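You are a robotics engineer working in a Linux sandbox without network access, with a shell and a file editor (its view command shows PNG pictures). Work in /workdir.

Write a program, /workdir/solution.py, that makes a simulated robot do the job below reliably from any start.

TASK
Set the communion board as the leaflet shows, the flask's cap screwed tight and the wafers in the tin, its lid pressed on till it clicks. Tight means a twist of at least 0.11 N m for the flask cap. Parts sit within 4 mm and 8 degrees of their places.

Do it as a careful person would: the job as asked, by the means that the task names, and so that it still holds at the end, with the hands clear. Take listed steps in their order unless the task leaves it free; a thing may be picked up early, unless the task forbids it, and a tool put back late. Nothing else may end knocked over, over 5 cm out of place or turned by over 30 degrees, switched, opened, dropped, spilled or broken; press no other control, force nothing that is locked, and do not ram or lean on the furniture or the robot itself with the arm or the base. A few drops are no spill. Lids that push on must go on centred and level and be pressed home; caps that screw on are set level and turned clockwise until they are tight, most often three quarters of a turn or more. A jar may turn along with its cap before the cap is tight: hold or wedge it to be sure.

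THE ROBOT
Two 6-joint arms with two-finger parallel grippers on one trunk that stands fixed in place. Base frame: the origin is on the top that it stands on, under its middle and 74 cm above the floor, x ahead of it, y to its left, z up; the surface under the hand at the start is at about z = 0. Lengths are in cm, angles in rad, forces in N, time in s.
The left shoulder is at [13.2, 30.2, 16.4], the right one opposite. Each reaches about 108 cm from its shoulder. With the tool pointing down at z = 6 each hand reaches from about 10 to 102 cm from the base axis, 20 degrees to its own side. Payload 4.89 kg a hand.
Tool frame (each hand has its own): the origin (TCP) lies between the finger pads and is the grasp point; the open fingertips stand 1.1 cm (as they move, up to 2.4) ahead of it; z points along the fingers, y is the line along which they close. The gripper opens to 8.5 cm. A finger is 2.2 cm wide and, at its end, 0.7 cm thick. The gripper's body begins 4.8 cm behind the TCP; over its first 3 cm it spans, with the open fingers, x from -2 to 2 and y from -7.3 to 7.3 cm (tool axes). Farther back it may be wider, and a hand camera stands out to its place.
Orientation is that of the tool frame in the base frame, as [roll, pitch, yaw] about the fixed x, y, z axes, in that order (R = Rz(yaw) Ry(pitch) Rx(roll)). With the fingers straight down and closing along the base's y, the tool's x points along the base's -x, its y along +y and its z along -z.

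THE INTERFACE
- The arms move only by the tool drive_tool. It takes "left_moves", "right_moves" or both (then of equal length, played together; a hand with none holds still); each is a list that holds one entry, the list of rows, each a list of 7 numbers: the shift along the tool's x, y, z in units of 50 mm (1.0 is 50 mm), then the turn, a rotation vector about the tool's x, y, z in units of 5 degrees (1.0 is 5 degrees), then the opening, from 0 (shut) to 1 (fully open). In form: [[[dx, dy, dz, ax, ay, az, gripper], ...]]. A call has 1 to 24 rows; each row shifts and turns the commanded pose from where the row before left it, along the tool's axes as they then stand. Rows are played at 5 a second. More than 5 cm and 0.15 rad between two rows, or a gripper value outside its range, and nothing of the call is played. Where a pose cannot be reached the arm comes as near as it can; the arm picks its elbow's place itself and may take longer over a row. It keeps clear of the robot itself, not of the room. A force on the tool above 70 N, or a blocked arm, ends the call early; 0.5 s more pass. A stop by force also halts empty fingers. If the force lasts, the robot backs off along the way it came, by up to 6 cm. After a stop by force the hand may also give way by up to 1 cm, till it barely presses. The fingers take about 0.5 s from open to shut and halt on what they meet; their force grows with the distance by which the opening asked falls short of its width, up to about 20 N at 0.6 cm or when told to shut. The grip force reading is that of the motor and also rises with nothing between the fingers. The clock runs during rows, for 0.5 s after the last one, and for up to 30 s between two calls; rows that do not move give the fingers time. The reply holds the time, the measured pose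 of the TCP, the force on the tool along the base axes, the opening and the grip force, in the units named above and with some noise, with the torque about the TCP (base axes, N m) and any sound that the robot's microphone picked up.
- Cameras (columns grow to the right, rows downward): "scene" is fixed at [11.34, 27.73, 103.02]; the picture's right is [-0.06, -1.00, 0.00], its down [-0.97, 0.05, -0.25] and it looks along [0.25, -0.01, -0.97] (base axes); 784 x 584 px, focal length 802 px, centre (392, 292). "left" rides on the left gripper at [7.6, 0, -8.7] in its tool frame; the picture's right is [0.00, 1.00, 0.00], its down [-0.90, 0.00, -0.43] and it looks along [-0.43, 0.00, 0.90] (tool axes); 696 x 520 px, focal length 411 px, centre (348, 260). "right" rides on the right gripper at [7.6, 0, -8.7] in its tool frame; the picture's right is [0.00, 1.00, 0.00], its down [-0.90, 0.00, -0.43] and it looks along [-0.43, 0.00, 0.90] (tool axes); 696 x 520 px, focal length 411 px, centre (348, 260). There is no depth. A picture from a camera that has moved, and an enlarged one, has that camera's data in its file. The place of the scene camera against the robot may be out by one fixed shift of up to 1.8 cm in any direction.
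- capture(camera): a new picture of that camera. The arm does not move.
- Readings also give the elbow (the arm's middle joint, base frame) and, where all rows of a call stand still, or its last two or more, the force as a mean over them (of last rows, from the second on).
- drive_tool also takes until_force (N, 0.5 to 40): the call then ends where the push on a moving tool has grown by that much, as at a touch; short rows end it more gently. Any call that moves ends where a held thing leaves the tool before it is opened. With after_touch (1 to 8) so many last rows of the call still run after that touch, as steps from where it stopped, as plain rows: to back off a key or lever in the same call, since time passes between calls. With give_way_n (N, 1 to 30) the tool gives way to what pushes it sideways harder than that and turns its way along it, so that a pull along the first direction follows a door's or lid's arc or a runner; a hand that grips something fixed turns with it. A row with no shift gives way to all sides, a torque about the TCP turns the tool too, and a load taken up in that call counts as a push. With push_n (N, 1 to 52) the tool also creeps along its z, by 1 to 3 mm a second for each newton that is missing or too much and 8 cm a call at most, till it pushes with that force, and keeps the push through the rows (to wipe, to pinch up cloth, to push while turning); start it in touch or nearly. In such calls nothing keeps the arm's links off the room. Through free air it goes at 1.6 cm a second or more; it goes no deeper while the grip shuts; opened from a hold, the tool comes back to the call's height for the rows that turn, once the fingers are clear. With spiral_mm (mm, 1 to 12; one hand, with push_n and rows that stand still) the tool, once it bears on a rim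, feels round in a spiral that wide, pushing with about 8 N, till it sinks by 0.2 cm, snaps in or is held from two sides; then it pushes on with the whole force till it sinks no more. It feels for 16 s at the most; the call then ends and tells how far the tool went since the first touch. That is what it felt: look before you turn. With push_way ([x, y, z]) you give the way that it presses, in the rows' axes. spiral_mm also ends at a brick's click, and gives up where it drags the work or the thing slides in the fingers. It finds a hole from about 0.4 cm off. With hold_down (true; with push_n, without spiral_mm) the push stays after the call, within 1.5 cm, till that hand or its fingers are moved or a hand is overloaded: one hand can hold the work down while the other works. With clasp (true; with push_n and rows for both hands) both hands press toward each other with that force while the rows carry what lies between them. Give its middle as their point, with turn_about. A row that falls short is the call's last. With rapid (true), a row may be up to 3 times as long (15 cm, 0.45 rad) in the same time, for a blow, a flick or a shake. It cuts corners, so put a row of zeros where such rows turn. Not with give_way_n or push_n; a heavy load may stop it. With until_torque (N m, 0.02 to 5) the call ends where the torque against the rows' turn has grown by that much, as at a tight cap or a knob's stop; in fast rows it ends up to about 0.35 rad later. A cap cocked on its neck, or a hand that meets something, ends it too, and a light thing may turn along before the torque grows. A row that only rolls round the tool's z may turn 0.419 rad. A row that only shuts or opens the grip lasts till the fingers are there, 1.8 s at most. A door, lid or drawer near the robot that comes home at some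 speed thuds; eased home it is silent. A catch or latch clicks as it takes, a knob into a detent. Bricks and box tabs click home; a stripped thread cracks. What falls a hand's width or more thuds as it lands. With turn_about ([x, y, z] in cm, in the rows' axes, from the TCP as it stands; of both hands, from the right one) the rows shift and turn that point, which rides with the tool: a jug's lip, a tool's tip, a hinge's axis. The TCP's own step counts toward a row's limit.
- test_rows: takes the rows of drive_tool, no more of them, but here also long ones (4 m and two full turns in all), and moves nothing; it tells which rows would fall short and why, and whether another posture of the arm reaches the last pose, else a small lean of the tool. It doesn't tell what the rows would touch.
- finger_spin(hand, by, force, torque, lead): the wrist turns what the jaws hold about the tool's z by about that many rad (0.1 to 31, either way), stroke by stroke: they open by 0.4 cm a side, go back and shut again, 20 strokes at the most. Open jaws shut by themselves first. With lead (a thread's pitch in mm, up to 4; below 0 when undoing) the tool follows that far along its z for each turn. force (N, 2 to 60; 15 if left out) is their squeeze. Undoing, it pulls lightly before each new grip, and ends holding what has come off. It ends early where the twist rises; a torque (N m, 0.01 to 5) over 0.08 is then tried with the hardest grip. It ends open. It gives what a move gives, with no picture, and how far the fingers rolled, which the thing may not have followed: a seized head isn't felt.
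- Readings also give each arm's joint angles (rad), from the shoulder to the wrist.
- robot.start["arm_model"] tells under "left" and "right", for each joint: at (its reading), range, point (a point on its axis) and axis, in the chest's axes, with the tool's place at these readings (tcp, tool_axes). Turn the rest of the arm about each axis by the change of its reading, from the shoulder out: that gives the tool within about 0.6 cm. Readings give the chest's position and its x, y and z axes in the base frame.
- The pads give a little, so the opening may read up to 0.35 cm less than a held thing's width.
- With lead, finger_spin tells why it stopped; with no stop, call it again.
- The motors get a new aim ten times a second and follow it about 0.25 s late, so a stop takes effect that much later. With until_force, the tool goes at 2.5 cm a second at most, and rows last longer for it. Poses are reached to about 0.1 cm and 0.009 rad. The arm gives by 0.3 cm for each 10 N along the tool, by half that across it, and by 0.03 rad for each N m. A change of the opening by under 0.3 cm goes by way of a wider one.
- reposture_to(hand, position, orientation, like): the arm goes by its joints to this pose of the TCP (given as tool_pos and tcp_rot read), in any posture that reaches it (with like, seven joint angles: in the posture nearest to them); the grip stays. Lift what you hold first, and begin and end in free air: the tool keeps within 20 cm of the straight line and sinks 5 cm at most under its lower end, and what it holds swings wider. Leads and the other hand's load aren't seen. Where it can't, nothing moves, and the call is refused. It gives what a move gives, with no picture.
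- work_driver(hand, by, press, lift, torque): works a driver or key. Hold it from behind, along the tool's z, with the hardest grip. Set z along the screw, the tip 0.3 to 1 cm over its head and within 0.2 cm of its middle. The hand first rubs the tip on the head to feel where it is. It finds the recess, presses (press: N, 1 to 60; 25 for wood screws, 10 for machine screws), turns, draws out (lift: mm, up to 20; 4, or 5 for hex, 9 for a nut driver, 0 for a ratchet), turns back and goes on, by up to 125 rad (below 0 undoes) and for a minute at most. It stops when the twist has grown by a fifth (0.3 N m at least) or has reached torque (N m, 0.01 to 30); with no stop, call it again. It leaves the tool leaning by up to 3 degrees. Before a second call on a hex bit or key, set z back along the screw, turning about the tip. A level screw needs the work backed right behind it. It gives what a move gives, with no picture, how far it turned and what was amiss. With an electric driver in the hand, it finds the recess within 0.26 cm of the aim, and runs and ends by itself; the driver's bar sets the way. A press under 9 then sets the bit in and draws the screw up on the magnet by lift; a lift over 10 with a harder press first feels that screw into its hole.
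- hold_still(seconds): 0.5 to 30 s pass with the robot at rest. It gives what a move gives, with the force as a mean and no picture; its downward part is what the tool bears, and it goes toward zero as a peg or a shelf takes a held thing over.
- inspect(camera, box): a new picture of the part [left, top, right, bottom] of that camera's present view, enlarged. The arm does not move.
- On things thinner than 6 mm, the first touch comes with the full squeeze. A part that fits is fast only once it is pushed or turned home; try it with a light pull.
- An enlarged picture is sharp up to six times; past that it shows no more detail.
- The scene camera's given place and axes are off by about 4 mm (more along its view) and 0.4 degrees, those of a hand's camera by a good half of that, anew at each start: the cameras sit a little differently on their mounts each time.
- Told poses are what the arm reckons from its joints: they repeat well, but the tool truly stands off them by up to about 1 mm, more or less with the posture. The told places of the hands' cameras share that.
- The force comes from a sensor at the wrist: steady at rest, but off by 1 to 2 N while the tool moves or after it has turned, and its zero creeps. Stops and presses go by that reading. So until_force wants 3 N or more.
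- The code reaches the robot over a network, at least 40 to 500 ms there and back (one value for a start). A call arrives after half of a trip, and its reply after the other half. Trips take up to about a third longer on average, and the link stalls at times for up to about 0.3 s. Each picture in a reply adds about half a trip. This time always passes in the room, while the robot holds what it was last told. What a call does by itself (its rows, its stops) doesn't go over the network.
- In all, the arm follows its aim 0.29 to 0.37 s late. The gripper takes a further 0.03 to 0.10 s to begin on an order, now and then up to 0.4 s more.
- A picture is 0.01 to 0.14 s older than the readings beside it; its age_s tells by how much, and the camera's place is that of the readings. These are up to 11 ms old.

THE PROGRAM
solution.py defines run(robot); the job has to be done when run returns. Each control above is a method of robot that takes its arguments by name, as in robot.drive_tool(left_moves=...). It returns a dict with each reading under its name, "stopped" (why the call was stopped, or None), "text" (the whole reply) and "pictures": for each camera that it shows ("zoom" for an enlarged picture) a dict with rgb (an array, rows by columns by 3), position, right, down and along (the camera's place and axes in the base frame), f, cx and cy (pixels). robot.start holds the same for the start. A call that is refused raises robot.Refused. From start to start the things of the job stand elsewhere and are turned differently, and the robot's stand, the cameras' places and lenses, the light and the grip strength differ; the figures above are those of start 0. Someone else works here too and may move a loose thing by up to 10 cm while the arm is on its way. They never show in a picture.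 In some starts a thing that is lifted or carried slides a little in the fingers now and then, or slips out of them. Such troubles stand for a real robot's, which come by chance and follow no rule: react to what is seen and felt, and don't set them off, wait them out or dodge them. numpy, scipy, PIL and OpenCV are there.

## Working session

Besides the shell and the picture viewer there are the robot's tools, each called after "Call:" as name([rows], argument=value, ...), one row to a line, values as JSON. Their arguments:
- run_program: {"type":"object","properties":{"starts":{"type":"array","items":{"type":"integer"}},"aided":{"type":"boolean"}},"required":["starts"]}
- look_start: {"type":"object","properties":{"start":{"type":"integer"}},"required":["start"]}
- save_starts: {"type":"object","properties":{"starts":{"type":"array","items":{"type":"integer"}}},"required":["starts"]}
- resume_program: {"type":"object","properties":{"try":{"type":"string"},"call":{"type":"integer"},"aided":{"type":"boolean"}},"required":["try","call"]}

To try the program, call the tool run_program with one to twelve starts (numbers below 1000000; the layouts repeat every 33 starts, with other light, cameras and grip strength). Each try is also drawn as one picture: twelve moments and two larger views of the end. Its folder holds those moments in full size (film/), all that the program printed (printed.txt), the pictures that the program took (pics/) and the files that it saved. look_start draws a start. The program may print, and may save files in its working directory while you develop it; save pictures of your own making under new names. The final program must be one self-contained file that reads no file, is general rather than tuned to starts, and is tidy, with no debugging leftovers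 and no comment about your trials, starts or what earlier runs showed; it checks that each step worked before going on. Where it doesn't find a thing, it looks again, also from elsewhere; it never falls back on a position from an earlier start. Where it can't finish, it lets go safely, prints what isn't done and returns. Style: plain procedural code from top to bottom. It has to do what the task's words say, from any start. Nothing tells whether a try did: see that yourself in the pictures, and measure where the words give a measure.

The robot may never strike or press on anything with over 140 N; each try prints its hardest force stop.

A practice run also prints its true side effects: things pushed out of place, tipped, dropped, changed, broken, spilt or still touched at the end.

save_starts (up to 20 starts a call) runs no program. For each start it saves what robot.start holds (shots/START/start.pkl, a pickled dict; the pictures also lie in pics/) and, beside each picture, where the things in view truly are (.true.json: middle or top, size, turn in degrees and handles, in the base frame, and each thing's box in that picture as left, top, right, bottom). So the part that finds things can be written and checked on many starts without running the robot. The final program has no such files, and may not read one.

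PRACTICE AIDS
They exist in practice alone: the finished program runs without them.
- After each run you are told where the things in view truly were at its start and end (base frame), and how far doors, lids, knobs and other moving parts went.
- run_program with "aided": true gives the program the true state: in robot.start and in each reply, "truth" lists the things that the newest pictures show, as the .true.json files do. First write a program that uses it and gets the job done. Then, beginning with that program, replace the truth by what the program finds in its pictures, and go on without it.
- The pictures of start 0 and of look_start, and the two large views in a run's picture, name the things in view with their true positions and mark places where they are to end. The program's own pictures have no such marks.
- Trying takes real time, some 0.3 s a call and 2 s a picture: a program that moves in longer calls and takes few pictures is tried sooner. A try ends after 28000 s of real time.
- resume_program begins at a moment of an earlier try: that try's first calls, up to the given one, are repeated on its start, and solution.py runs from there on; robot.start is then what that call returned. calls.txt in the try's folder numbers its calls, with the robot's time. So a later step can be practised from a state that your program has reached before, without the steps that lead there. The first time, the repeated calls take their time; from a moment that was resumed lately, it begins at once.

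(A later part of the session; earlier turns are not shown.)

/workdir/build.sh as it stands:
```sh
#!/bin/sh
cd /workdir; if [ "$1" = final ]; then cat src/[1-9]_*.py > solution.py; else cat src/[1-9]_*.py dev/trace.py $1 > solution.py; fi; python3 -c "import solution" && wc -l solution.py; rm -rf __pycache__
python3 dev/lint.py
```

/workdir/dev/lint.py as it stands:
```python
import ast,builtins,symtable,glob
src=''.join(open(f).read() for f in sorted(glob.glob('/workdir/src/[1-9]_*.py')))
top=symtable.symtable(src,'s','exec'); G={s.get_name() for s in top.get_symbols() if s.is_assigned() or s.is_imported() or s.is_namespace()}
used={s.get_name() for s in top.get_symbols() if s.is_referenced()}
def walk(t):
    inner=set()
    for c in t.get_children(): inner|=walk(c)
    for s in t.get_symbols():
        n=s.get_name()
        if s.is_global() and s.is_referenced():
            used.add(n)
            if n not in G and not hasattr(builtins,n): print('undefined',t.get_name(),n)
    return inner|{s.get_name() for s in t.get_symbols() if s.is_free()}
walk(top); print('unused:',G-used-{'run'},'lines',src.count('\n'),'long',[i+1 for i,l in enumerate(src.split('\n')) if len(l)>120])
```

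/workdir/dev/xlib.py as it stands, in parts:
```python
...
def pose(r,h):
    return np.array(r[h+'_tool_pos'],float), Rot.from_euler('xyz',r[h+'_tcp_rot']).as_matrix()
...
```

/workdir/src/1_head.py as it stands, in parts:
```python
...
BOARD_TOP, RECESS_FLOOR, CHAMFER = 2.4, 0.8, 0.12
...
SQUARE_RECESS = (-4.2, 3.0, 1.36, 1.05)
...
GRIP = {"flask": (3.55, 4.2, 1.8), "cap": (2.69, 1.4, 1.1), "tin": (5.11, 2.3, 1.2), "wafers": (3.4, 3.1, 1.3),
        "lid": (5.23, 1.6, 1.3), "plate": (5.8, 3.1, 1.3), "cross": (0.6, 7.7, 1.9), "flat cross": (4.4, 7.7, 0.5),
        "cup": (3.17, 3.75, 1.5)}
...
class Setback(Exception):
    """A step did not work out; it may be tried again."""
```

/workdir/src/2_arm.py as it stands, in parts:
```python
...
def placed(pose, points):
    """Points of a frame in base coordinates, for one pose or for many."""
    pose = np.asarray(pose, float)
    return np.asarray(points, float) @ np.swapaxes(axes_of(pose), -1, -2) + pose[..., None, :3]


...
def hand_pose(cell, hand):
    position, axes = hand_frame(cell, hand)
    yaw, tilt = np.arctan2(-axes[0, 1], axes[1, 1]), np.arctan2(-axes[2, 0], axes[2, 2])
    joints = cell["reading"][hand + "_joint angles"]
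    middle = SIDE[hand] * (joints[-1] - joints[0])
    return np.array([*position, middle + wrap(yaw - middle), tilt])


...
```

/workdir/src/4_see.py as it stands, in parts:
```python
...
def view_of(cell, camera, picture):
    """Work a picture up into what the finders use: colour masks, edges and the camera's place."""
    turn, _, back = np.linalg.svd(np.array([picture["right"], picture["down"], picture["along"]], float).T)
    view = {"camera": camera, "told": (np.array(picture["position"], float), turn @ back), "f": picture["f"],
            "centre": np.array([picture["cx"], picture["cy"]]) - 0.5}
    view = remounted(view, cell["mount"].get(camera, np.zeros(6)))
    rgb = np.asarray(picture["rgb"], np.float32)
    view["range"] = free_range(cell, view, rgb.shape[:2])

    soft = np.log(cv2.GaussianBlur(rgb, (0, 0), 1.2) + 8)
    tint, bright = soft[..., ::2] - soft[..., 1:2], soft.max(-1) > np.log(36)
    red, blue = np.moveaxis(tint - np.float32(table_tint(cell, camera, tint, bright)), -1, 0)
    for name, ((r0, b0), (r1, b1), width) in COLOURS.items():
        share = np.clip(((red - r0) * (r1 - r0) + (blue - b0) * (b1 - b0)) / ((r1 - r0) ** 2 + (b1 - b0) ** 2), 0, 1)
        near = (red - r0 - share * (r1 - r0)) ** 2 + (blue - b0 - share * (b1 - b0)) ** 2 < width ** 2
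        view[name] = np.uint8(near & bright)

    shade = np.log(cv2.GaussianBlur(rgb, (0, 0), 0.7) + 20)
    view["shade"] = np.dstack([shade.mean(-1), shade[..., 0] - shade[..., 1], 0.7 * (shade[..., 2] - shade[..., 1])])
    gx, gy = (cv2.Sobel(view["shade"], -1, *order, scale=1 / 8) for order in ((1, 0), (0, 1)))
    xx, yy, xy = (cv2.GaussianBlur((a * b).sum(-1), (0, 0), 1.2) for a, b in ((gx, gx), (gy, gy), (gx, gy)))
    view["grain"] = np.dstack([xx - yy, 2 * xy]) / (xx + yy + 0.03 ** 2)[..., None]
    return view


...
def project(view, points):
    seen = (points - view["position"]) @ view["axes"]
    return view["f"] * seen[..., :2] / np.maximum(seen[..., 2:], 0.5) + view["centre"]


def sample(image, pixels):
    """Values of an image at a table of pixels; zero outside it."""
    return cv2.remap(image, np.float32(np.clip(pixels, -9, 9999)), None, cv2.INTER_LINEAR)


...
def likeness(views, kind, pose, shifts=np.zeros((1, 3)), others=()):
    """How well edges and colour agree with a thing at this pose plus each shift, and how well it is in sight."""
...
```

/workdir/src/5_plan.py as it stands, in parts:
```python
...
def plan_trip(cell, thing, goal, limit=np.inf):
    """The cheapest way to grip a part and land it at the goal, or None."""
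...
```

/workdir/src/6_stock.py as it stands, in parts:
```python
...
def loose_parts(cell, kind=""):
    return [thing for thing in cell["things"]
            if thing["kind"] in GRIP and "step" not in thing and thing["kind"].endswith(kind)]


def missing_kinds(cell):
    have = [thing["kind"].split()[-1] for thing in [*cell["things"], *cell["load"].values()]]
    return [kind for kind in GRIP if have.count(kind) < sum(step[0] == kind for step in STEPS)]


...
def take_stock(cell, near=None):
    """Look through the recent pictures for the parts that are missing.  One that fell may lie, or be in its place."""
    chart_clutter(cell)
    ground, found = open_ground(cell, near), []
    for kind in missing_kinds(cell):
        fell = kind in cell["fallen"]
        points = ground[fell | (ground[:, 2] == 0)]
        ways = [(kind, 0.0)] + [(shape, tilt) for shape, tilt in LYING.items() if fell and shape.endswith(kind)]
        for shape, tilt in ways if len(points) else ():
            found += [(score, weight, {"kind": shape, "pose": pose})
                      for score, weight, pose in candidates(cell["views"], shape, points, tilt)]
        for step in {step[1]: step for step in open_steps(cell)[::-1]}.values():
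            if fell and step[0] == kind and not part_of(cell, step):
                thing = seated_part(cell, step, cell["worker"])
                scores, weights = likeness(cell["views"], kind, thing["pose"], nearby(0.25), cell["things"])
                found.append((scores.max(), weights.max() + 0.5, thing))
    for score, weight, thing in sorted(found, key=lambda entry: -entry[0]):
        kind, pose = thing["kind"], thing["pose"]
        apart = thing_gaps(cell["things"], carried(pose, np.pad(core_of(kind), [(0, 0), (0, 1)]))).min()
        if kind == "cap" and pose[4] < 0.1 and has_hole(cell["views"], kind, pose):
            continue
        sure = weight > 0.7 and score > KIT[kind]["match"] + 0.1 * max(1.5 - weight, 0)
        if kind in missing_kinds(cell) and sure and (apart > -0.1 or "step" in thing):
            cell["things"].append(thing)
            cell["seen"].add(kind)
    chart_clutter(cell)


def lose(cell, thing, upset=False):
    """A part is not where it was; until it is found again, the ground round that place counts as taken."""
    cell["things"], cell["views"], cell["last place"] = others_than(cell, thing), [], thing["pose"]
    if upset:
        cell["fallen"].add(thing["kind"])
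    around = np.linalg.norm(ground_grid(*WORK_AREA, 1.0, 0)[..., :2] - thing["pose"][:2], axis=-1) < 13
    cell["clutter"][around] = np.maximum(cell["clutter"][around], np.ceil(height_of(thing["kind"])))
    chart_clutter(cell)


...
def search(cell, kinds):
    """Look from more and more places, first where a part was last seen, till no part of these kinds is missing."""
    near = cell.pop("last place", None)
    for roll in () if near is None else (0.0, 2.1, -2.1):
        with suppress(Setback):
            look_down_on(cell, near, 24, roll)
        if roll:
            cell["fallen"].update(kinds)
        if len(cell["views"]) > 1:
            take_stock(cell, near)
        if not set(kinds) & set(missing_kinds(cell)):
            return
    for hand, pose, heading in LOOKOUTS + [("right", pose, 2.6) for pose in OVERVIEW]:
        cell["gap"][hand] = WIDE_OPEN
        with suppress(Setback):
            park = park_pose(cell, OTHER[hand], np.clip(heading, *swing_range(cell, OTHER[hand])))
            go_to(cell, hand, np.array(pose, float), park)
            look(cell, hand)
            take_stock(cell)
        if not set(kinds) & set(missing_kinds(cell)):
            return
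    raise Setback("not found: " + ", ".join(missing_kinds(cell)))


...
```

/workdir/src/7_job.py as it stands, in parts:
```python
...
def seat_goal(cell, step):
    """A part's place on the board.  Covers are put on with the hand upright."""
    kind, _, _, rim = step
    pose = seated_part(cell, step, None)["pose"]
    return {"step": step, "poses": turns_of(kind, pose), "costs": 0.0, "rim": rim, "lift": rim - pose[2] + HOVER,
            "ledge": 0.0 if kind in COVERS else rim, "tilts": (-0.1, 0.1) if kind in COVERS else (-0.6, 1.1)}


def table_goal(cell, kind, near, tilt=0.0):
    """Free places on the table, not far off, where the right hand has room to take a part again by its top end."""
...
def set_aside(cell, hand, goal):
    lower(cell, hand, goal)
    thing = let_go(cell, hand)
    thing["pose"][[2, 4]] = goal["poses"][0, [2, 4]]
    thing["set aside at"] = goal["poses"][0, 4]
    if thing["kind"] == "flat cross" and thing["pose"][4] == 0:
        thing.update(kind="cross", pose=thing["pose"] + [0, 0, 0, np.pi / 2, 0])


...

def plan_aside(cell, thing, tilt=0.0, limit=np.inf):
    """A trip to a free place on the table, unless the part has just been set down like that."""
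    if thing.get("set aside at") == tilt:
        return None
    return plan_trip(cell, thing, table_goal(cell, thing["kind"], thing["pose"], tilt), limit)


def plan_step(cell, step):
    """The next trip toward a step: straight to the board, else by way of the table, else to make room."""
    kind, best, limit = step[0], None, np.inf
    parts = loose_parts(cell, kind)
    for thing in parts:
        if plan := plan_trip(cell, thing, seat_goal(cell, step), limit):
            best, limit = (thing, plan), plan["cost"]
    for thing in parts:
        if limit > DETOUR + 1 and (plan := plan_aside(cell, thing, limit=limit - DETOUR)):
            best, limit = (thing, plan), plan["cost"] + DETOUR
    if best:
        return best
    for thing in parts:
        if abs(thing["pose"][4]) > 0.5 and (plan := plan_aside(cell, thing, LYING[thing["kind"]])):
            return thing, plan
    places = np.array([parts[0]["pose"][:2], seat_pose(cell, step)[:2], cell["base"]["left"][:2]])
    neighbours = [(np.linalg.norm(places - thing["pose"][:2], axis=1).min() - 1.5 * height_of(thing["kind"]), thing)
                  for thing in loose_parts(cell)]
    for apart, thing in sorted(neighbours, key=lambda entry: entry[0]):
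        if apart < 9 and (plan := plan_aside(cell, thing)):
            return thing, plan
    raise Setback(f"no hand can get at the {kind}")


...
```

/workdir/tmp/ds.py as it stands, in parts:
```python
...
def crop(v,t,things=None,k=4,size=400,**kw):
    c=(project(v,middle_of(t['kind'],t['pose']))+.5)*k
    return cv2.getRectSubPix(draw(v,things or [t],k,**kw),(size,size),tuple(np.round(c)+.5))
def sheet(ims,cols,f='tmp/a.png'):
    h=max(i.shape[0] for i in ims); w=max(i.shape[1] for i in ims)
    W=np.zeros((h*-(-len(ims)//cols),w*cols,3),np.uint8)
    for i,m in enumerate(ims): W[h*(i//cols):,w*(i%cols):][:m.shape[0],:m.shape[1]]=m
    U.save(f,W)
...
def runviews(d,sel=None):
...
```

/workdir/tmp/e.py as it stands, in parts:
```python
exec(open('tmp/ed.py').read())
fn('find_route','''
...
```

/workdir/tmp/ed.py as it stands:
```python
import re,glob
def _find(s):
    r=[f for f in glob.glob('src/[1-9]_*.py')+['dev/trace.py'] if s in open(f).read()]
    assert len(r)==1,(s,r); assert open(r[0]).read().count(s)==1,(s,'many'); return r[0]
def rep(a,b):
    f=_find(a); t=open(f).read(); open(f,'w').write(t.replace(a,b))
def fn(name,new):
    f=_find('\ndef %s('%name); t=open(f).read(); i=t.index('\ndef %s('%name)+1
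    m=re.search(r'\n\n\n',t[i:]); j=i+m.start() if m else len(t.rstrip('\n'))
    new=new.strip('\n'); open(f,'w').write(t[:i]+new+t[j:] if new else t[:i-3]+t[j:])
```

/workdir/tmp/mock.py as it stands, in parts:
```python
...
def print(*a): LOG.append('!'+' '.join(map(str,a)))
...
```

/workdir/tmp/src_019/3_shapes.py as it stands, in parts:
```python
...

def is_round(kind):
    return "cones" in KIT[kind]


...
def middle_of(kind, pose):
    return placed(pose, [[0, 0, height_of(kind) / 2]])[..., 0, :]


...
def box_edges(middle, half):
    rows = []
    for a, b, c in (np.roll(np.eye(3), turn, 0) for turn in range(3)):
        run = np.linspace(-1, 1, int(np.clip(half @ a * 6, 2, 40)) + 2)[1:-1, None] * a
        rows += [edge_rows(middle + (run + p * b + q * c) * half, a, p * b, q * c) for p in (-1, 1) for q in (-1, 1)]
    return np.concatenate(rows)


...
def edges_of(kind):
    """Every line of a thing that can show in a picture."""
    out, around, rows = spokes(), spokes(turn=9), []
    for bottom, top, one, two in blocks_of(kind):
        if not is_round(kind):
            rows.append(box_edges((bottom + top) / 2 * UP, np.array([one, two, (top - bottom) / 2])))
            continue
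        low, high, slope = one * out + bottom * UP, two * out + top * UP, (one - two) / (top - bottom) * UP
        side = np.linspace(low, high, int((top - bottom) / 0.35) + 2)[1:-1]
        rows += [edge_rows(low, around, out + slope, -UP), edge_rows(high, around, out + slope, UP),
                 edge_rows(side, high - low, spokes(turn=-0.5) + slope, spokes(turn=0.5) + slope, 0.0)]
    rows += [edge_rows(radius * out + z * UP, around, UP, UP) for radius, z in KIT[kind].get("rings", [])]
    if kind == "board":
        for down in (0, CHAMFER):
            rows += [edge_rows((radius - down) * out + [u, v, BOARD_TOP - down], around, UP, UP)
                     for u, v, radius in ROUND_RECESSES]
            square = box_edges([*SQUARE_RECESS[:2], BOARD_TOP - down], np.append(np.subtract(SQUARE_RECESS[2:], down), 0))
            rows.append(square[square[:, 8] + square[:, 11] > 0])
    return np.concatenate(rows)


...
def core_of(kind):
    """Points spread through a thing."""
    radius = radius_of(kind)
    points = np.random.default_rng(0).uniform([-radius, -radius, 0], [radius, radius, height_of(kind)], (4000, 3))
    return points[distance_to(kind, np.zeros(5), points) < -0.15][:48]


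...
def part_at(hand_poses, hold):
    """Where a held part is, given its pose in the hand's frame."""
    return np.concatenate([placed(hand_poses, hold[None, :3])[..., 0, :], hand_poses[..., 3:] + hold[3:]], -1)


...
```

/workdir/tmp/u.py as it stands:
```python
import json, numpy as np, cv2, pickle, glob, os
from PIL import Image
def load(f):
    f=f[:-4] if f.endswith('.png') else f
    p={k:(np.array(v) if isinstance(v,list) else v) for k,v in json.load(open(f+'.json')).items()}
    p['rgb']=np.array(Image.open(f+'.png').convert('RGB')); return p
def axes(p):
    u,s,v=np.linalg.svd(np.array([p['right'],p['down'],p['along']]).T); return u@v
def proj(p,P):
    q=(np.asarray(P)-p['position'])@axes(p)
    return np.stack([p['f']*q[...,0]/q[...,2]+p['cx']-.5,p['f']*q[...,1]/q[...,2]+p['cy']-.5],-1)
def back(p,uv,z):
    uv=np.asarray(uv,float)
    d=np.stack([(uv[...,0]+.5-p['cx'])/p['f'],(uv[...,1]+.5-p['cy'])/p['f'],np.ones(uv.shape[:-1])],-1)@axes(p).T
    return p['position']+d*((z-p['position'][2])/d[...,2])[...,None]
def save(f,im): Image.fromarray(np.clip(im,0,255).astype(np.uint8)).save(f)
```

View /workdir/tmp/a.png

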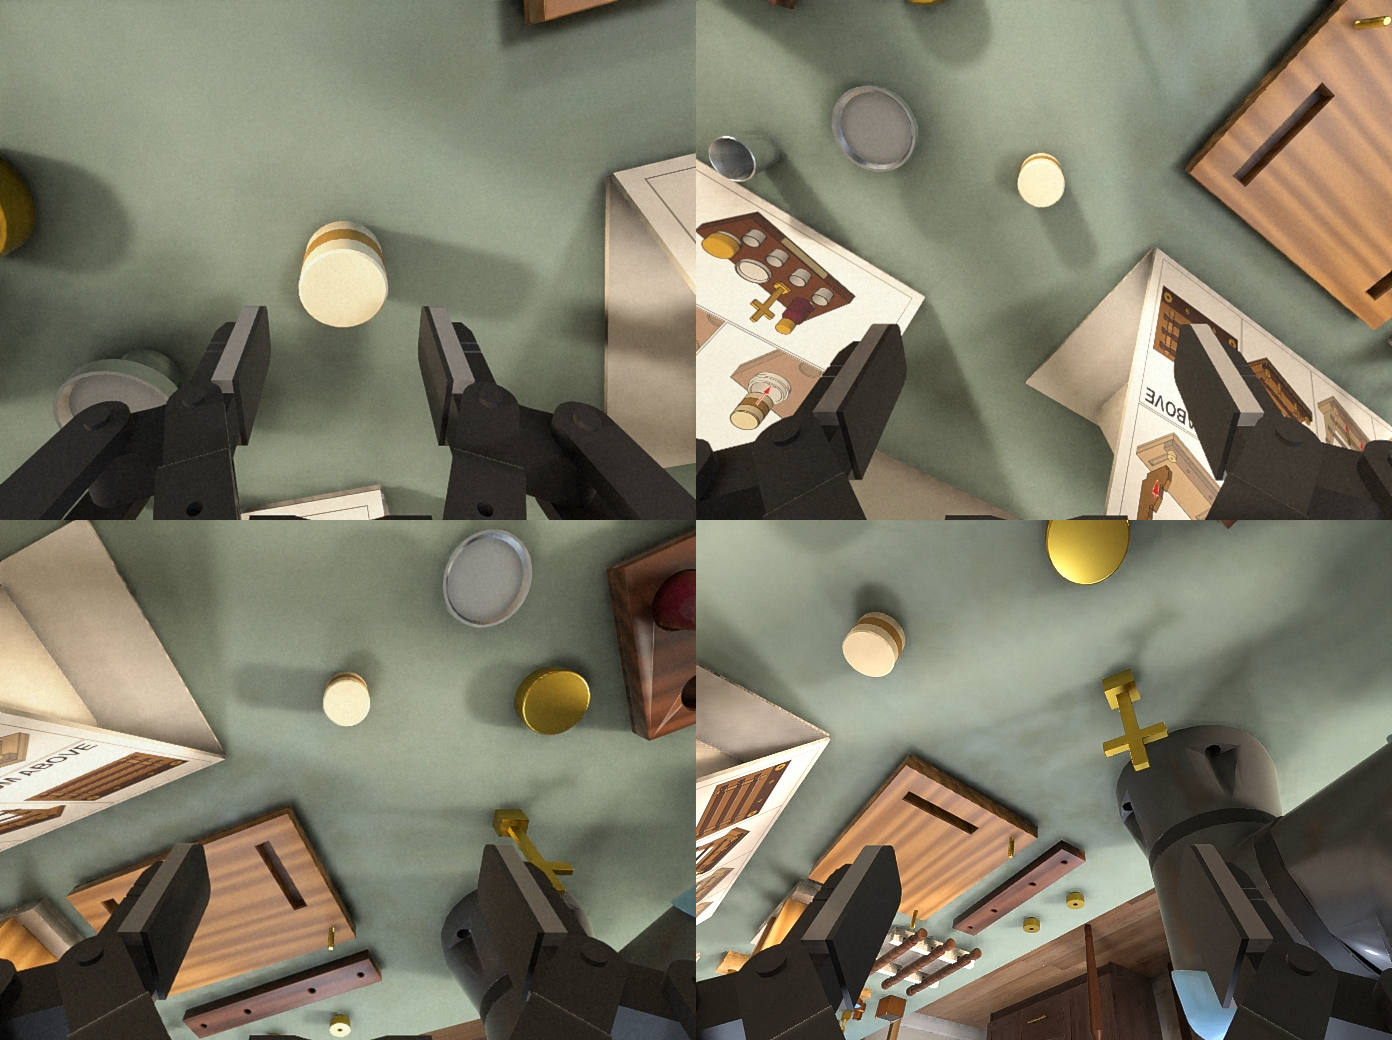

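```bash
cd /workdir && python3 - <<'E'
exec(open('tmp/ed.py').read())
rep('''        view[name] = np.uint8(near & bright)
''','''        view[name] = np.uint8(near & bright)
    washed_out = soft[..., 1] > np.log(223)
    view["cream"] |= washed_out & (blue > -0.3)
    view["gold"] |= washed_out & (blue < -0.25)
''')
rep('''            square = box_edges([*SQUARE_RECESS[:2], BOARD_TOP - down], np.append(np.subtract(SQUARE_RECESS[2:], down), 0))
''','''            u, v, along, across = SQUARE_RECESS
            square = box_edges([u, v, BOARD_TOP - down], np.array([along - down, across - down, 0]))
''')
rep('''def is_round(kind):''','''def name_of(kind):
    return kind.split()[-1]


def is_round(kind):''')
rep('''have = [thing["kind"].split()[-1] for''','''have = [name_of(thing["kind"]) for''')
rep('''        if kind in missing_kinds(cell) and sure and (apart > -0.1 or "step" in thing):
            cell["things"].append(thing)
            cell["seen"].add(kind)''','''        if name_of(kind) in missing_kinds(cell) and sure and (apart > -0.1 or "step" in thing):
            cell["things"].append(thing)
            cell["seen"].add(name_of(kind))''')
rep('''cell["fallen"].add(thing["kind"])''','''cell["fallen"].add(name_of(thing["kind"]))''')
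rep('''        if not set(kinds) & set(missing_kinds(cell)):
            return
    raise Setback("not found''','''        if not set(kinds) & set(missing_kinds(cell)):
            return
        cell["fallen"].update(missing_kinds(cell))
    raise Setback("not found''')
rep('''    if thing["kind"] == "flat cross" and thing["pose"][4] == 0:
        thing.update(kind="cross", pose=thing["pose"] + [0, 0, 0, np.pi / 2, 0])
''','')
fn('plan_aside','''
def recast(thing, kind):
    """Take a cross that stands upright as its other kind.  Returns whether the thing was one."""
    fits = {thing["kind"], kind} == {"cross", "flat cross"} and abs(thing["pose"][4]) < 0.1
    if fits:
        thing.update(kind=kind, pose=thing["pose"] * [1, 1, 1, 1, 0] + [0, 0, 0, np.pi / 2, 0])
    return fits


def plan_aside(cell, thing, tilt=0.0, limit=np.inf):
    """A trip to a free place on the table, unless the part has just been set down like that.

    As a last resort the cross is gripped by the ends of its bar.
    """
    if thing.get("set aside at") == tilt:
        return None
    plan = plan_trip(cell, thing, table_goal(cell, thing["kind"], thing["pose"], tilt), limit)
    if plan is None and limit == np.inf and recast(thing, "flat cross"):
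        return plan_aside(cell, thing)
    return plan
''')
rep('''    for thing in parts:
        if plan := plan_trip(cell, thing, seat_goal(cell, step), limit):''','''    for thing in loose_parts(cell):
        recast(thing, "cross")
    for thing in parts:
        if plan := plan_trip(cell, thing, seat_goal(cell, step), limit):''')
rep('''"flat cross": (4.4, 7.7, 0.5)''','''"flat cross": (4.4, 7.7, 1.9)''')
E
./build.sh; timeout 500 python3 tmp/mock.py 22
```

```text
1762 solution.py
unused: set() lines 1704 long []
22 [] 16s fla:l4 fla:l1 cap:l1 roll5.5 tin:l5 waf:l3 lid:l6 pla:l2 fla:l5A cro:l1 cup:l2 cup:l2 cup:l2 cup:l3
```

```bash
cd /workdir && python3 - <<'E'
exec(open('tmp/ed.py').read())
rep('''        if plan := plan_trip(cell, thing, seat_goal(cell, step), limit):''','''        if thing["kind"] == kind and (plan := plan_trip(cell, thing, seat_goal(cell, step), limit)):''')
E
./build.sh; cat > tmp/lg.sh <<'E'
#!/bin/sh
# short log of a run
grep -v "cand\|  see\|hold [GC]\|landing\|^\[[0-9 ]*\]     " runs/$1/log.txt | cut -c1-${2:-200}
E
chmod +x tmp/lg.sh
```

```text
1762 solution.py
unused: set() lines 1704 long []
```

Call:
run_program(starts=[22,23,24,25,26,27], aided=true)

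```text
start 22: the program ran to its end; ended at 718 s after 422 calls; force stops 0; side effects: none; picture: runs/031_start22/film.png
truly, at the start (base frame, cm): communion board middle [31.5, 15.0, 1.2], turned -89.0 degrees; communion cup middle [37.0, -0.9, 1.9], turned -177.0 degrees; communion cup middle [44.9, 13.0, 1.9], turned 172.0 degrees; communion cup middle [48.5, 29.6, 1.9], turned -6.0 degrees; communion cup middle [44.7, 7.3, 1.9], turned 53.0 degrees; juice flask middle [44.5, 22.0, 3.9], turned -85.0 degrees; bread tin middle [17.4, 29.3, 1.5], turned 112.0 degrees; wafer pack middle [36.8, 48.3, 1.7], turned -134.0 degrees; footed plate middle [40.8, 36.6, 1.7], turned 6.0 degrees; flask cap middle [16.9, 18.1, 0.8], turned -38.0 degrees; tin lid middle [30.1, 33.4, 0.9], turned -73.0 degrees; ink cartridge middle [41.5, -7.2, 5.0], turned -90.0 degrees; communion leaflet middle [61.9, 25.5, 13.3], turned -90.0 degrees; ink cartridge middle [41.5, -12.8, 5.0], turned -90.0 degrees; cartridge block middle [41.5, -10.0, 1.4], turned -90.0 degrees; bible stand leaflet middle [45.4, 81.0, 13.3], turned -90.0 degrees
truly, at the end (base frame, cm): communion board middle [31.5, 15.0, 1.2], turned -89.0 degrees; communion cup middle [27.5, 6.6, 2.7], turned -176.0 degrees; communion cup middle [27.2, 17.7, 2.7], turned -158.0 degrees; communion cup middle [27.4, 12.2, 2.7], turned -123.0 degrees; communion cup middle [27.0, 23.3, 2.7], turned 25.0 degrees; juice flask middle [34.4, 24.3, 4.7], turned -45.0 degrees; bread tin middle [34.7, 6.3, 2.3], turned -96.0 degrees; footed plate middle [34.6, 13.5, 2.5], turned -22.0 degrees; brass cross middle [34.4, 19.3, 6.1], turned -89.0 degrees; flask cap middle [34.4, 24.3, 8.2], turned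 -163.0 degrees; tin lid middle [34.7, 6.3, 4.1], turned -100.0 degrees
The board is set.

start 23: the program ran to its end; ended at 4513 s after 945 calls; force stops 0; side effects: none; picture: runs/031_start23/film.png
truly, at the start (base frame, cm): communion board middle [30.2, 15.0, 1.2], turned -87.0 degrees; communion cup middle [41.6, 24.4, 1.9], turned 172.0 degrees; communion cup middle [42.8, -0.5, 1.9], turned -80.0 degrees; communion cup middle [7.3, 19.8, 1.9], turned -171.0 degrees; communion cup middle [43.5, 5.8, 1.9], turned 108.0 degrees; bread tin middle [29.0, 33.6, 1.5], turned -38.0 degrees; wafer pack middle [47.0, 12.6, 1.7], turned -143.0 degrees; brass cross middle [41.6, 18.8, 5.3], turned -41.0 degrees; flask cap middle [42.6, 32.6, 0.8], turned 92.0 degrees; ink cartridge middle [41.5, -7.2, 5.0], turned -90.0 degrees; ink cartridge middle [41.5, -12.8, 5.0], turned -90.0 degrees; cartridge block middle [41.5, -10.0, 1.4], turned -90.0 degrees; filling stand middle [29.0, -9.0, 1.9], turned -90.0 degrees; bible stand leaflet middle [45.3, 81.0, 13.3], turned -90.0 degrees; communion leaflet middle [61.9, 25.5, 13.3], turned -90.0 degrees; marker tip middle [39.0, -22.0, 2.8], turned 90.0 degrees
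truly, at the end (base frame, cm): communion board middle [30.2, 15.0, 1.2], turned -87.0 degrees; communion cup middle [25.6, 23.2, 2.7], turned -162.0 degrees; communion cup middle [26.1, 11.9, 2.7], turned -78.0 degrees; communion cup middle [26.5, 6.4, 2.7], turned -163.0 degrees; communion cup middle [25.9, 17.6, 2.7], turned 109.0 degrees; juice flask middle [16.1, -1.6, 3.9], turned 54.0 degrees; bread tin middle [33.7, 6.4, 2.3], turned 144.0 degrees; footed plate middle [33.2, 13.7, 2.5], turned -131.0 degrees; brass cross middle [32.9, 19.4, 6.1], turned 93.0 degrees; flask cap middle [42.6, 32.6, 0.8], turned 92.0 degrees; tin lid middle [33.7, 6.4, 4.1], turned -116.0 degrees
Setback: the flask is not where it was.
Setback: the flask is not where it was.
Setback: not found: flask.
Setback: not found: flask.
Setback: not found: flask.
Setback: not found: flask.
Setback: not found: flask.
Not done: flask, cap.

start 24: the program ran to its end; ended at 743 s after 444 calls; force stops 0; side effects: none; picture: runs/031_start24/film.png
truly, at the start (base frame, cm): communion board middle [32.6, 14.7, 1.2], turned -87.0 degrees; communion cup middle [48.1, -2.2, 1.9], turned -170.0 degrees; communion cup middle [46.0, 16.4, 1.9], turned -55.0 degrees; communion cup middle [45.7, 4.2, 1.9], turned 33.0 degrees; communion cup middle [47.5, 23.9, 1.9], turned 93.0 degrees; juice flask middle [36.0, 33.4, 3.9], turned 67.0 degrees; bread tin middle [18.1, 33.6, 1.5], turned 99.0 degrees; footed plate middle [42.9, 51.6, 1.7], turned -120.0 degrees; brass cross middle [45.5, 29.8, 5.3], turned -125.0 degrees; flask cap middle [18.2, 20.8, 0.8], turned -25.0 degrees; tin lid middle [33.2, 49.2, 0.9], turned 152.0 degrees; ink cartridge middle [41.5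, -7.2, 5.0], turned -90.0 degrees; notched side middle [24.1, 88.0, 7.6], turned -90.0 degrees; bible stand leaflet middle [45.4, 81.0, 13.3], turned -90.0 degrees; ink cartridge middle [41.5, -12.8, 5.0], turned -90.0 degrees; cartridge block middle [41.5, -10.0, 1.4], turned -90.0 degrees
truly, at the end (base frame, cm): communion board middle [32.6, 14.8, 1.2], turned -87.0 degrees; communion cup middle [28.8, 6.2, 2.7], turned -109.0 degrees; communion cup middle [28.0, 22.9, 2.7], turned -38.0 degrees; communion cup middle [28.2, 17.3, 2.7], turned 113.0 degrees; communion cup middle [28.6, 11.8, 2.7], turned -25.0 degrees; juice flask middle [35.1, 24.2, 4.7], turned -92.0 degrees; bread tin middle [36.0, 6.1, 2.3], turned -92.0 degrees; footed plate middle [35.7, 13.3, 2.5], turned 167.0 degrees; brass cross middle [35.4, 19.1, 6.1], turned -87.0 degrees; flask cap middle [35.1, 24.2, 8.2], turned 129.0 degrees; tin lid middle [36.0, 6.1, 4.1], turned 94.0 degrees
Setback: the cup is not where it was.
Setback: the left arm fell short of a pose.
The board is set.

start 25: the program ran to its end; ended at 659 s after 401 calls; force stops 0; side effects: none; picture: runs/031_start25/film.png
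truly, at the start (base frame, cm): communion board middle [31.8, 11.7, 1.2], turned -88.0 degrees; communion cup middle [47.5, 21.8, 1.9], turned -18.0 degrees; communion cup middle [45.3, -1.9, 1.9], turned 54.0 degrees; communion cup middle [19.0, 0.4, 1.9], turned -13.0 degrees; communion cup middle [48.7, -12.2, 1.9], turned -7.0 degrees; juice flask middle [51.9, 46.1, 3.9], turned 160.0 degrees; bread tin middle [27.9, 31.1, 1.5], turned -49.0 degrees; wafer pack middle [37.5, 33.9, 1.7], turned 40.0 degrees; footed plate middle [30.6, 46.4, 1.7], turned -22.0 degrees; brass cross middle [44.7, 10.9, 5.3], turned 131.0 degrees; flask cap middle [43.9, 3.8, 0.8], turned -2.0 degrees; ink cartridge middle [41.5, -12.2, 5.0], turned -90.0 degrees; ink cartridge middle [41.5, -17.8, 5.0], turned -90.0 degrees; cartridge block middle [41.5, -15.0, 1.4], turned -90.0 degrees; communion leaflet middle [61.9, 20.5, 13.3], turned -90.0 degrees; marker leaflet middle [61.9, -23.0, 13.3], turned -90.0 degrees
truly, at the end (base frame, cm): communion board middle [31.8, 11.7, 1.2], turned -88.0 degrees; communion cup middle [27.3, 19.9, 2.7], turned 13.0 degrees; communion cup middle [27.6, 14.4, 2.7], turned 97.0 degrees; communion cup middle [27.7, 8.7, 2.7], turned 7.0 degrees; communion cup middle [28.0, 3.1, 2.7], turned -96.0 degrees; juice flask middle [34.5, 21.0, 4.7], turned 79.0 degrees; bread tin middle [35.0, 3.0, 2.3], turned -62.0 degrees; footed plate middle [34.8, 10.2, 2.5], turned -97.0 degrees; brass cross middle [34.7, 15.9, 6.1], turned -88.0 degrees; flask cap middle [34.5, 21.0, 8.2], turned 160.0 degrees; tin lid middle [35.0, 3.0, 4.1], turned -158.0 degrees
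Setback: the cup is not where it was.
Setback: the cup has shifted.
The board is set.

start 26: the program ran to its end; ended at 721 s after 449 calls; force stops 0; side effects: none; picture: runs/031_start26/film.png
truly, at the start (base frame, cm): communion board middle [17.9, 13.2, 1.2], turned 1.0 degrees; communion cup middle [47.3, 12.3, 1.9], turned 76.0 degrees; communion cup middle [40.0, 15.2, 1.9], turned 130.0 degrees; communion cup middle [32.6, 25.6, 1.9], turned 62.0 degrees; communion cup middle [40.5, 23.4, 1.9], turned -31.0 degrees; juice flask middle [42.0, 5.4, 3.9], turned -55.0 degrees; bread tin middle [40.8, 35.8, 1.5], turned 151.0 degrees; wafer pack middle [28.7, 38.1, 1.7], turned 115.0 degrees; footed plate middle [21.9, 29.3, 1.7], turned 21.0 degrees; brass cross middle [34.0, 33.7, 5.3], turned -85.0 degrees; flask cap middle [36.4, 43.8, 0.8], turned 25.0 degrees; tin lid middle [19.2, 40.4, 0.9], turned -51.0 degrees; bible stand leaflet middle [45.4, 81.0, 13.3], turned -90.0 degrees; notched side middle [24.1, 88.0, 7.6], turned -90.0 degrees; ink cartridge middle [41.5, -7.2, 5.0], turned -90.0 degrees; notched side middle [24.1, 94.0, 7.6], turned -90.0 degrees
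truly, at the end (base frame, cm): communion board middle [18.0, 13.2, 1.2], turned 1.0 degrees; communion cup middle [26.3, 9.1, 2.7], turned 48.0 degrees; communion cup middle [9.5, 8.8, 2.7], turned 0.0 degrees; communion cup middle [20.8, 9.1, 2.7], turned 125.0 degrees; communion cup middle [15.3, 9.0, 2.7], turned -119.0 degrees; juice flask middle [8.8, 16.0, 4.7], turned 106.0 degrees; bread tin middle [26.7, 16.4, 2.3], turned -60.0 degrees; footed plate middle [19.5, 16.2, 2.5], turned 83.0 degrees; brass cross middle [13.7, 16.1, 6.1], turned -178.0 degrees; flask cap middle [8.8, 16.0, 8.2], turned 148.0 degrees; tin lid middle [26.7, 16.4, 4.1], turned 145.0 degrees
Setback: the right hand has no clear way to [20. 40.  6.].
The board is set.

start 27: the program ran to its end; ended at 601 s after 407 calls; force stops 0; side effects: none; picture: runs/031_start27/film.png
truly, at the start (base frame, cm): communion board middle [30.0, 14.5, 1.2], turned -90.0 degrees; communion cup middle [46.6, 10.4, 1.9], turned 132.0 degrees; communion cup middle [47.9, -3.0, 1.9], turned 49.0 degrees; communion cup middle [42.0, 1.4, 1.9], turned 26.0 degrees; juice flask middle [40.9, 28.5, 3.9], turned -178.0 degrees; bread tin middle [27.8, 41.4, 1.5], turned 82.0 degrees; wafer pack middle [17.7, 22.2, 1.7], turned 127.0 degrees; footed plate middle [42.2, 49.0, 1.7], turned -16.0 degrees; brass cross middle [48.0, 24.4, 5.3], turned 134.0 degrees; flask cap middle [28.1, 49.2, 0.8], turned 51.0 degrees; tin lid middle [39.8, 35.9, 0.9], turned -141.0 degrees; ink cartridge middle [41.5, -7.2, 5.0], turned -90.0 degrees; ink cartridge middle [41.5, -12.8, 5.0], turned -90.0 degrees; cartridge block middle [41.5, -10.0, 1.4], turned -90.0 degrees; marker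 leaflet middle [61.9, -18.0, 13.3], turned -90.0 degrees; filling stand middle [29.0, -9.0, 1.9], turned -90.0 degrees
truly, at the end (base frame, cm): communion board middle [30.0, 14.5, 1.2], turned -90.0 degrees; communion cup middle [25.7, 6.0, 2.7], turned 41.0 degrees; communion cup middle [25.8, 22.9, 2.7], turned 148.0 degrees; communion cup middle [25.9, 11.7, 2.7], turned 93.0 degrees; communion cup middle [25.9, 17.3, 2.7], turned -18.0 degrees; juice flask middle [33.1, 23.7, 4.7], turned 57.0 degrees; bread tin middle [33.1, 5.6, 2.3], turned 21.0 degrees; footed plate middle [33.0, 12.9, 2.5], turned -42.0 degrees; brass cross middle [33.0, 18.7, 6.1], turned -90.0 degrees; flask cap middle [33.1, 23.7, 8.2], turned -86.0 degrees; tin lid middle [33.1, 5.6, 4.1], turned 174.0 degrees
The board is set.
```

```bash
cd /workdir && grep -v "^\[[0-9 ]*\]     " runs/031_start23/log.txt | sed -n '14,75p' | cut -c1-170; echo; tmp/lg.sh 031_start24 260 | grep -B6 -A3 "fell short"; grep -B2 "fell short" runs/031_start24/log.txt | cut -c1-300; tmp/lg.sh 031_start26 260 | grep -B6 -A3 "no clear way"
```

```text
[35 55] stock 10.4s 10 views cap[42.67 32.67 -0.   -0.    0.  ] tin[29.06 33.71  0.   -0.    0.  ] lid[22.99 47.43 -0.    0.01 -0.  ] wafers[47.06 12.59 -0.   -0.02 -0.  
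[35 55] == search ['flask']
[39 77]    cand flask 0.00
[39 77] stock 0.6s 11 views missing ['flask']
[42 81]    cand flask 0.00
[42 81]    cand flask 1.57 0.45/8.3(23,34) 0.43/7.5(20,38) 0.32/0.9(7,73)
[42 81] stock 19.8s 12 views flask[23.12 34.17  1.78  2.28  1.57] missing []
[42 81] == do_step ('flask', (-9.2, 3.0), 0.8, 2.4)
[42 81] plan 2.0s flask[23.12 34.17  1.78  2.28  1.57] right cost 4.2 pick [20.38 37.36  2.61  2.28  0.  ] park 2.88 ASIDE
[42 81]   route left [-22.4   63.48  64.     2.88   0.  ] None 2.0s
[52 128]   see flask [-0.03 -0.03  0.   -0.03] 0.34/2.2 
[52 128]   see board [0. 0. 0. 0.] 0.00/0.0 NO
[52 128]   see cap [0. 0. 0. 0.] 0.00/0.0 NO
[52 128]   see tin [ 0.02 -0.04  0.    0.  ] 0.75/0.8 
[52 128]   see lid [ 0.03 -0.02 -0.    0.  ] 0.71/0.7 
[60 138]   hold G flask [ 0.05 -0.05  0.    0.    0.  ] 0.33 gap 3.56
[65 145]   hold C flask [0. 0. 0. 0. 0.] 0.33 gap 3.56
[68 149]   landing [15.85 22.23  2.59  1.96 -0.  ]
[71 154] plan 1.5s flask[17.5  18.39  1.78  1.97  1.57] right cost 16.2 pick [15.94 22.14  3.38  5.11 -0.26] park 2.88 ASIDE
[75 165]   see flask [0.27 0.06 0.   0.  ] 0.31/2.2 
[75 165]   see cup [ 0.09 -0.1  -0.   -0.  ] 0.43/2.2 
[83 174]   hold G flask [ 0.15  0.1  -0.04  0.    0.  ] 0.34 gap 3.6
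[89 186]   hold C flask [ 0.05  0.   -0.01  0.    0.  ] 0.16 gap 3.56
[93 190]   hold C flask [-0.23  0.   -0.97  0.    0.24] 0.27 gap 3.56
[97 196]   hold C flask [0. 0. 0. 0. 0.] 0.15 gap 3.56
[100 201]   landing [16.1  -0.58  4.79  1.57  1.07]
[103 206] plan 0.2s flask[15.96 -2.02  0.    1.57  0.  ] left cost 4.0 pick [15.96 -2.02  4.71  5.24  0.  ] park 0.00 
[118 239]   see board [0.12 0.02 0.2  0.  ] 0.83/1.7 
[118 239]   see board [-0.06  0.06  0.29  0.  ] 0.85/2.2 
[118 239]   see board [0.1  0.2  0.29 0.  ] 0.87/2.2 
[118 239] calib left [ 0.05 -0.13  0.36] [-0.22  0.04 -0.03] [30.26 15.13 -0.    4.77 -0.  ]
[118 239] plan 0.1s flask[15.96 -2.02  0.    1.57  0.  ] left cost 1.2 pick [15.96 -2.02  4.71  3.14  0.  ] park 0.00 
[121 245]   see flask [-0.64  0.22  0.   -0.  ] 0.23/2.2 NO
[121 245]   see board [ 0.04  0.01 -0.   -0.  ] 0.18/0.0 NO
[121 245]   see cup [ 0. -0.  0.  0.] 0.00/0.0 NO
[121 245]   see cup [ 0. -0.  0.  0.] 0.00/0.0 NO
[121 245] !! SETBACK the flask is not where it was
[127 256]   see board [ 0.01  0.   -0.    0.  ] 0.85/1.9 
[127 256] == do_step ('flask', (-9.2, 3.0), 0.8, 2.4)
[133 261]    cand flask 0.00 0.20/3.3(16,-2)
[133 261]    cand flask 1.57 0.15/3.4(12,-5)
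[133 261] stock 2.4s 3 views missing ['flask']
[137 271]    cand flask 0.00 0.23/4.8(16,-2)
[137 271]    cand flask 1.57
[137 271] stock 1.6s 4 views missing ['flask']
[141 284]    cand flask 0.00 0.24/6.4(16,-2)
[141 284]    cand flask 1.57
[141 284] stock 2.4s 5 views missing ['flask']
[149 307]    cand flask 0.00 0.24/6.4(16,-2)
[149 307]    cand flask 1.57 0.27/0.5(8,57) 0.27/0.1(8,68) 0.27/0.1(8,65)
[149 307] stock 4.7s 6 views missing ['flask']
[152 314]    cand flask 0.00 0.24/6.4(16,-2)
[152 314]    cand flask 1.57 0.32/0.4(8,73) 0.26/1.1(8,57) 0.24/0.4(6,79)
[152 314] stock 5.9s 7 views missing ['flask']
[152 314]   route right [34.  42.  28.   2.6 -0.2] None 0.0s
[155 324]    cand flask 0.00 0.24/6.4(16,-2)
[155 324]    cand flask 1.57 0.32/0.4(8,73) 0.26/1.1(8,57) 0.24/0.4(6,79)
[155 324] stock 6.4s 8 views missing ['flask']
[155 324]   route left [41.01 35.42 64.    0.2   0.  ] None 0.0s
[164 351]    cand flask 0.00 0.24/6.4(16,-2)
[164 351]    cand flask 1.57 0.32/0.8(8,73) 0.26/1.7(9,57) 0.24/0.7(8,79)
[164 351] stock 7.7s 9 views missing ['flask']

[189 346] plan 3.2s wafers[14.34 51.64 -0.   -0.01 -0.  ] left cost 26.8 pick [14.67 52.84  4.14  4.44 -0.52] park 0.00 ASIDE
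[193 356]   test_rows: left hand would fall short: row 20 (row 20: the arm would meet the robot's body; short by 0.8 cm and 0.017 rad; another posture of the arm reaches the last pose)
[195 356]   test_rows: left hand would fall short: row 20 (row 20: the arm would meet the robot's body; short by 0.4 cm and 0.017 rad; another posture of the arm reaches the last pose)
[197 356]   route left [14.67 52.84  8.06  4.44 -0.52] 25 3.1s
[210 377]   test_rows: left hand would fall short: row 3, 4, 5, 6, 7, 8, 9, 10, 11, 12, 13, 14, 15, 16, 17, 18, 19, 20, 21, 22 (row 3: the arm would meet the robot's body; short by 1.3 cm and 0.052 rad; another posture of t
[212 377]   route left [28.   32.53  5.32  1.57 -0.52] 47 7.4s
[213 387] !! SETBACK the left arm fell short of a pose
[214 387]   test_rows: left hand would fall short: row 2, 3, 4, 5, 6, 7, 8, 9, 10, 11, 12, 13, 14, 15, 16, 17, 18, 19, 20, 21, 22 (row 2: the arm would meet the robot's body; short by 1.1 cm and 0.122 rad; another posture o
[215 387]   test_rows: left hand would fall short: row 1, 2 (row 1: the arm would meet the robot's body; short by 2.5 cm and 0.0 rad; another posture of the arm reaches the last pose)
[217 387]   route left [28.   32.53  5.32  1.57 -0.52] 45 7.4s
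[212 377]   route left [28.   32.53  5.32  1.57 -0.52] 47 7.4s
[213 377]     l {} [14.7, 52.75, 11.62] F [-0.2, 0.0, -0.8] Tz -0.03 g 3.4   ["row 6 (row 6: the arm would meet the robot's body; short by 0.4 cm and 0.0 rad)"]
[213 387] !! SETBACK the left arm fell short of a pose
[221 384] == do_step ('lid', (8.8, 3.0), 3.3, 3.8)
[221 384] plan 1.0s lid[19.21 40.51 -0.    0.   -0.  ] right cost 12.3 pick [19.74 40.37  2.84  2.88  0.  ] park 2.88 
[228 398]   test_rows: right hand would fall short: row 21, 22 (row 21: the arm would meet the other arm; short by 1.7 cm and 0.0 rad; no clear posture reaches the last pose from here; it does with the tool turned by [0.262
[229 398]   test_rows: right hand would fall short: row 22 (row 22: the arm would meet the other arm; short by 4.5 cm and 0.0 rad; no clear posture reaches the last pose from here; it does with the tool turned by [0.262, -0
[230 398]   test_rows: right hand would fall short: row 22 (row 22: the arm would meet the other arm; short by 4.4 cm and 0.0 rad; no clear posture reaches the last pose from here; it does with the tool turned by [0.262, -0
[230 398]   route right [19.74 40.37  6.04  2.88  0.  ] None 0.1s
[230 398] !! SETBACK the right hand has no clear way to [20. 40.  6.]
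[230 398] == do_step ('lid', (8.8, 3.0), 3.3, 3.8)
[230 398] plan 1.7s lid[19.21 40.51 -0.    0.   -0.  ] left cost 10.1 pick [19.72 40.22  2.62  2.62 -0.52] park 0.00 ASIDE
[258 443] plan 0.1s lid[38.03  6.04  0.   -0.39  0.  ] left cost 1.7 pick [38.03  6.04  2.34  0.13  0.  ] park 0.00 
```

```bash
cd /workdir && python3 - <<'E'
exec(open('tmp/ds.py').read())
V=runviews('runs/031_start23',lambda p:p['call'] in (52,89,97,121,133,137))
ims=[]
for v in V:
    c=v['cell']
    if c['load']:
        h=list(c['load'])[0]; pose=part_at(hand_pose(c,h),c['load'][h]['hold'])
    elif v['call']>100: pose=np.array([16.13,-1.55,0,0,0])
    else: pose=[t for t in c['things'] if t['kind']=='flask'][0]['pose']
    t=dict(kind='flask',pose=pose)
    core=placed(pose,core_of('flask'))[None]
    px=project(v,core); rgb=sample(v['rgb'].astype(np.float32),px)[0]
    soft=np.log(rgb+8); tint=soft[:,::2]-soft[:,1:2]
    g=v['cell']['greens'][v['camera']]; tt=np.arange(-0.35,0.15,0.005)[list(np.unravel_index(g.argmax(),g.shape))]+.0025
    print(v['call'],v['camera'],np.median(rgb,0),np.percentile(tint-tt,[20,50,80],0).T.round(2).tolist(),sample(v['red'],px).mean(),likeness([v],'flask',pose),[(x['centre'],x['tilt']) for x in v['truth'] if 'juice' in x['name']],middle_of('flask',pose),pose[4])
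    ims.append(crop(v,t,k=2,size=420))
sheet(ims,3)
E
```

```text
52 right [63.795 32.156 34.312] [[0.47, 0.67, 0.88], [0.1, 0.22, 0.38]] 0.875 (array([0.311]), array([2.25])) [([22.3, 35.1, 1.8], 90)] [20.575 37.13   1.78 ] 1.57103108204247
89 right [46.005 31.479 30.035] [[0.17, 0.31, 0.73], [0.04, 0.08, 0.28]] 0.7083333333333334 (array([0.143]), array([2.218])) [([16.2, -2.0, 3.9], 180)] [16.051 -1.966  5.796] 0.019800888135557138
97 right [61.01  40.418 42.017] [[0.1, 0.54, 0.73], [0.02, 0.18, 0.27]] 0.6666666666666666 (array([0.152]), array([2.25])) [([16.1, -1.7, 4.4], 177)] [16.032 -1.94   5.102] 0.0008021058236442613
121 left [62.365 35.583 39.554] [[0.34, 0.53, 0.81], [0.06, 0.15, 0.3]] 0.8958333333333334 (array([0.149]), array([2.25])) [([16.1, -1.6, 3.9], 180)] [16.13 -1.55  3.9 ] 0.0
133 left [73.959 37.221 44.473] [[0.39, 0.69, 0.87], [0.09, 0.25, 0.33]] 0.9166666666666666 (array([0.266]), array([1.004])) [([16.1, -1.6, 3.9], 180)] [16.13 -1.55  3.9 ] 0.0
137 left [78.039 36.719 45.703] [[0.45, 0.79, 0.88], [0.13, 0.29, 0.34]] 1.0 (array([0.291]), array([1.516])) [([16.1, -1.6, 3.9], 180)] [16.13 -1.55  3.9 ] 0.0
```

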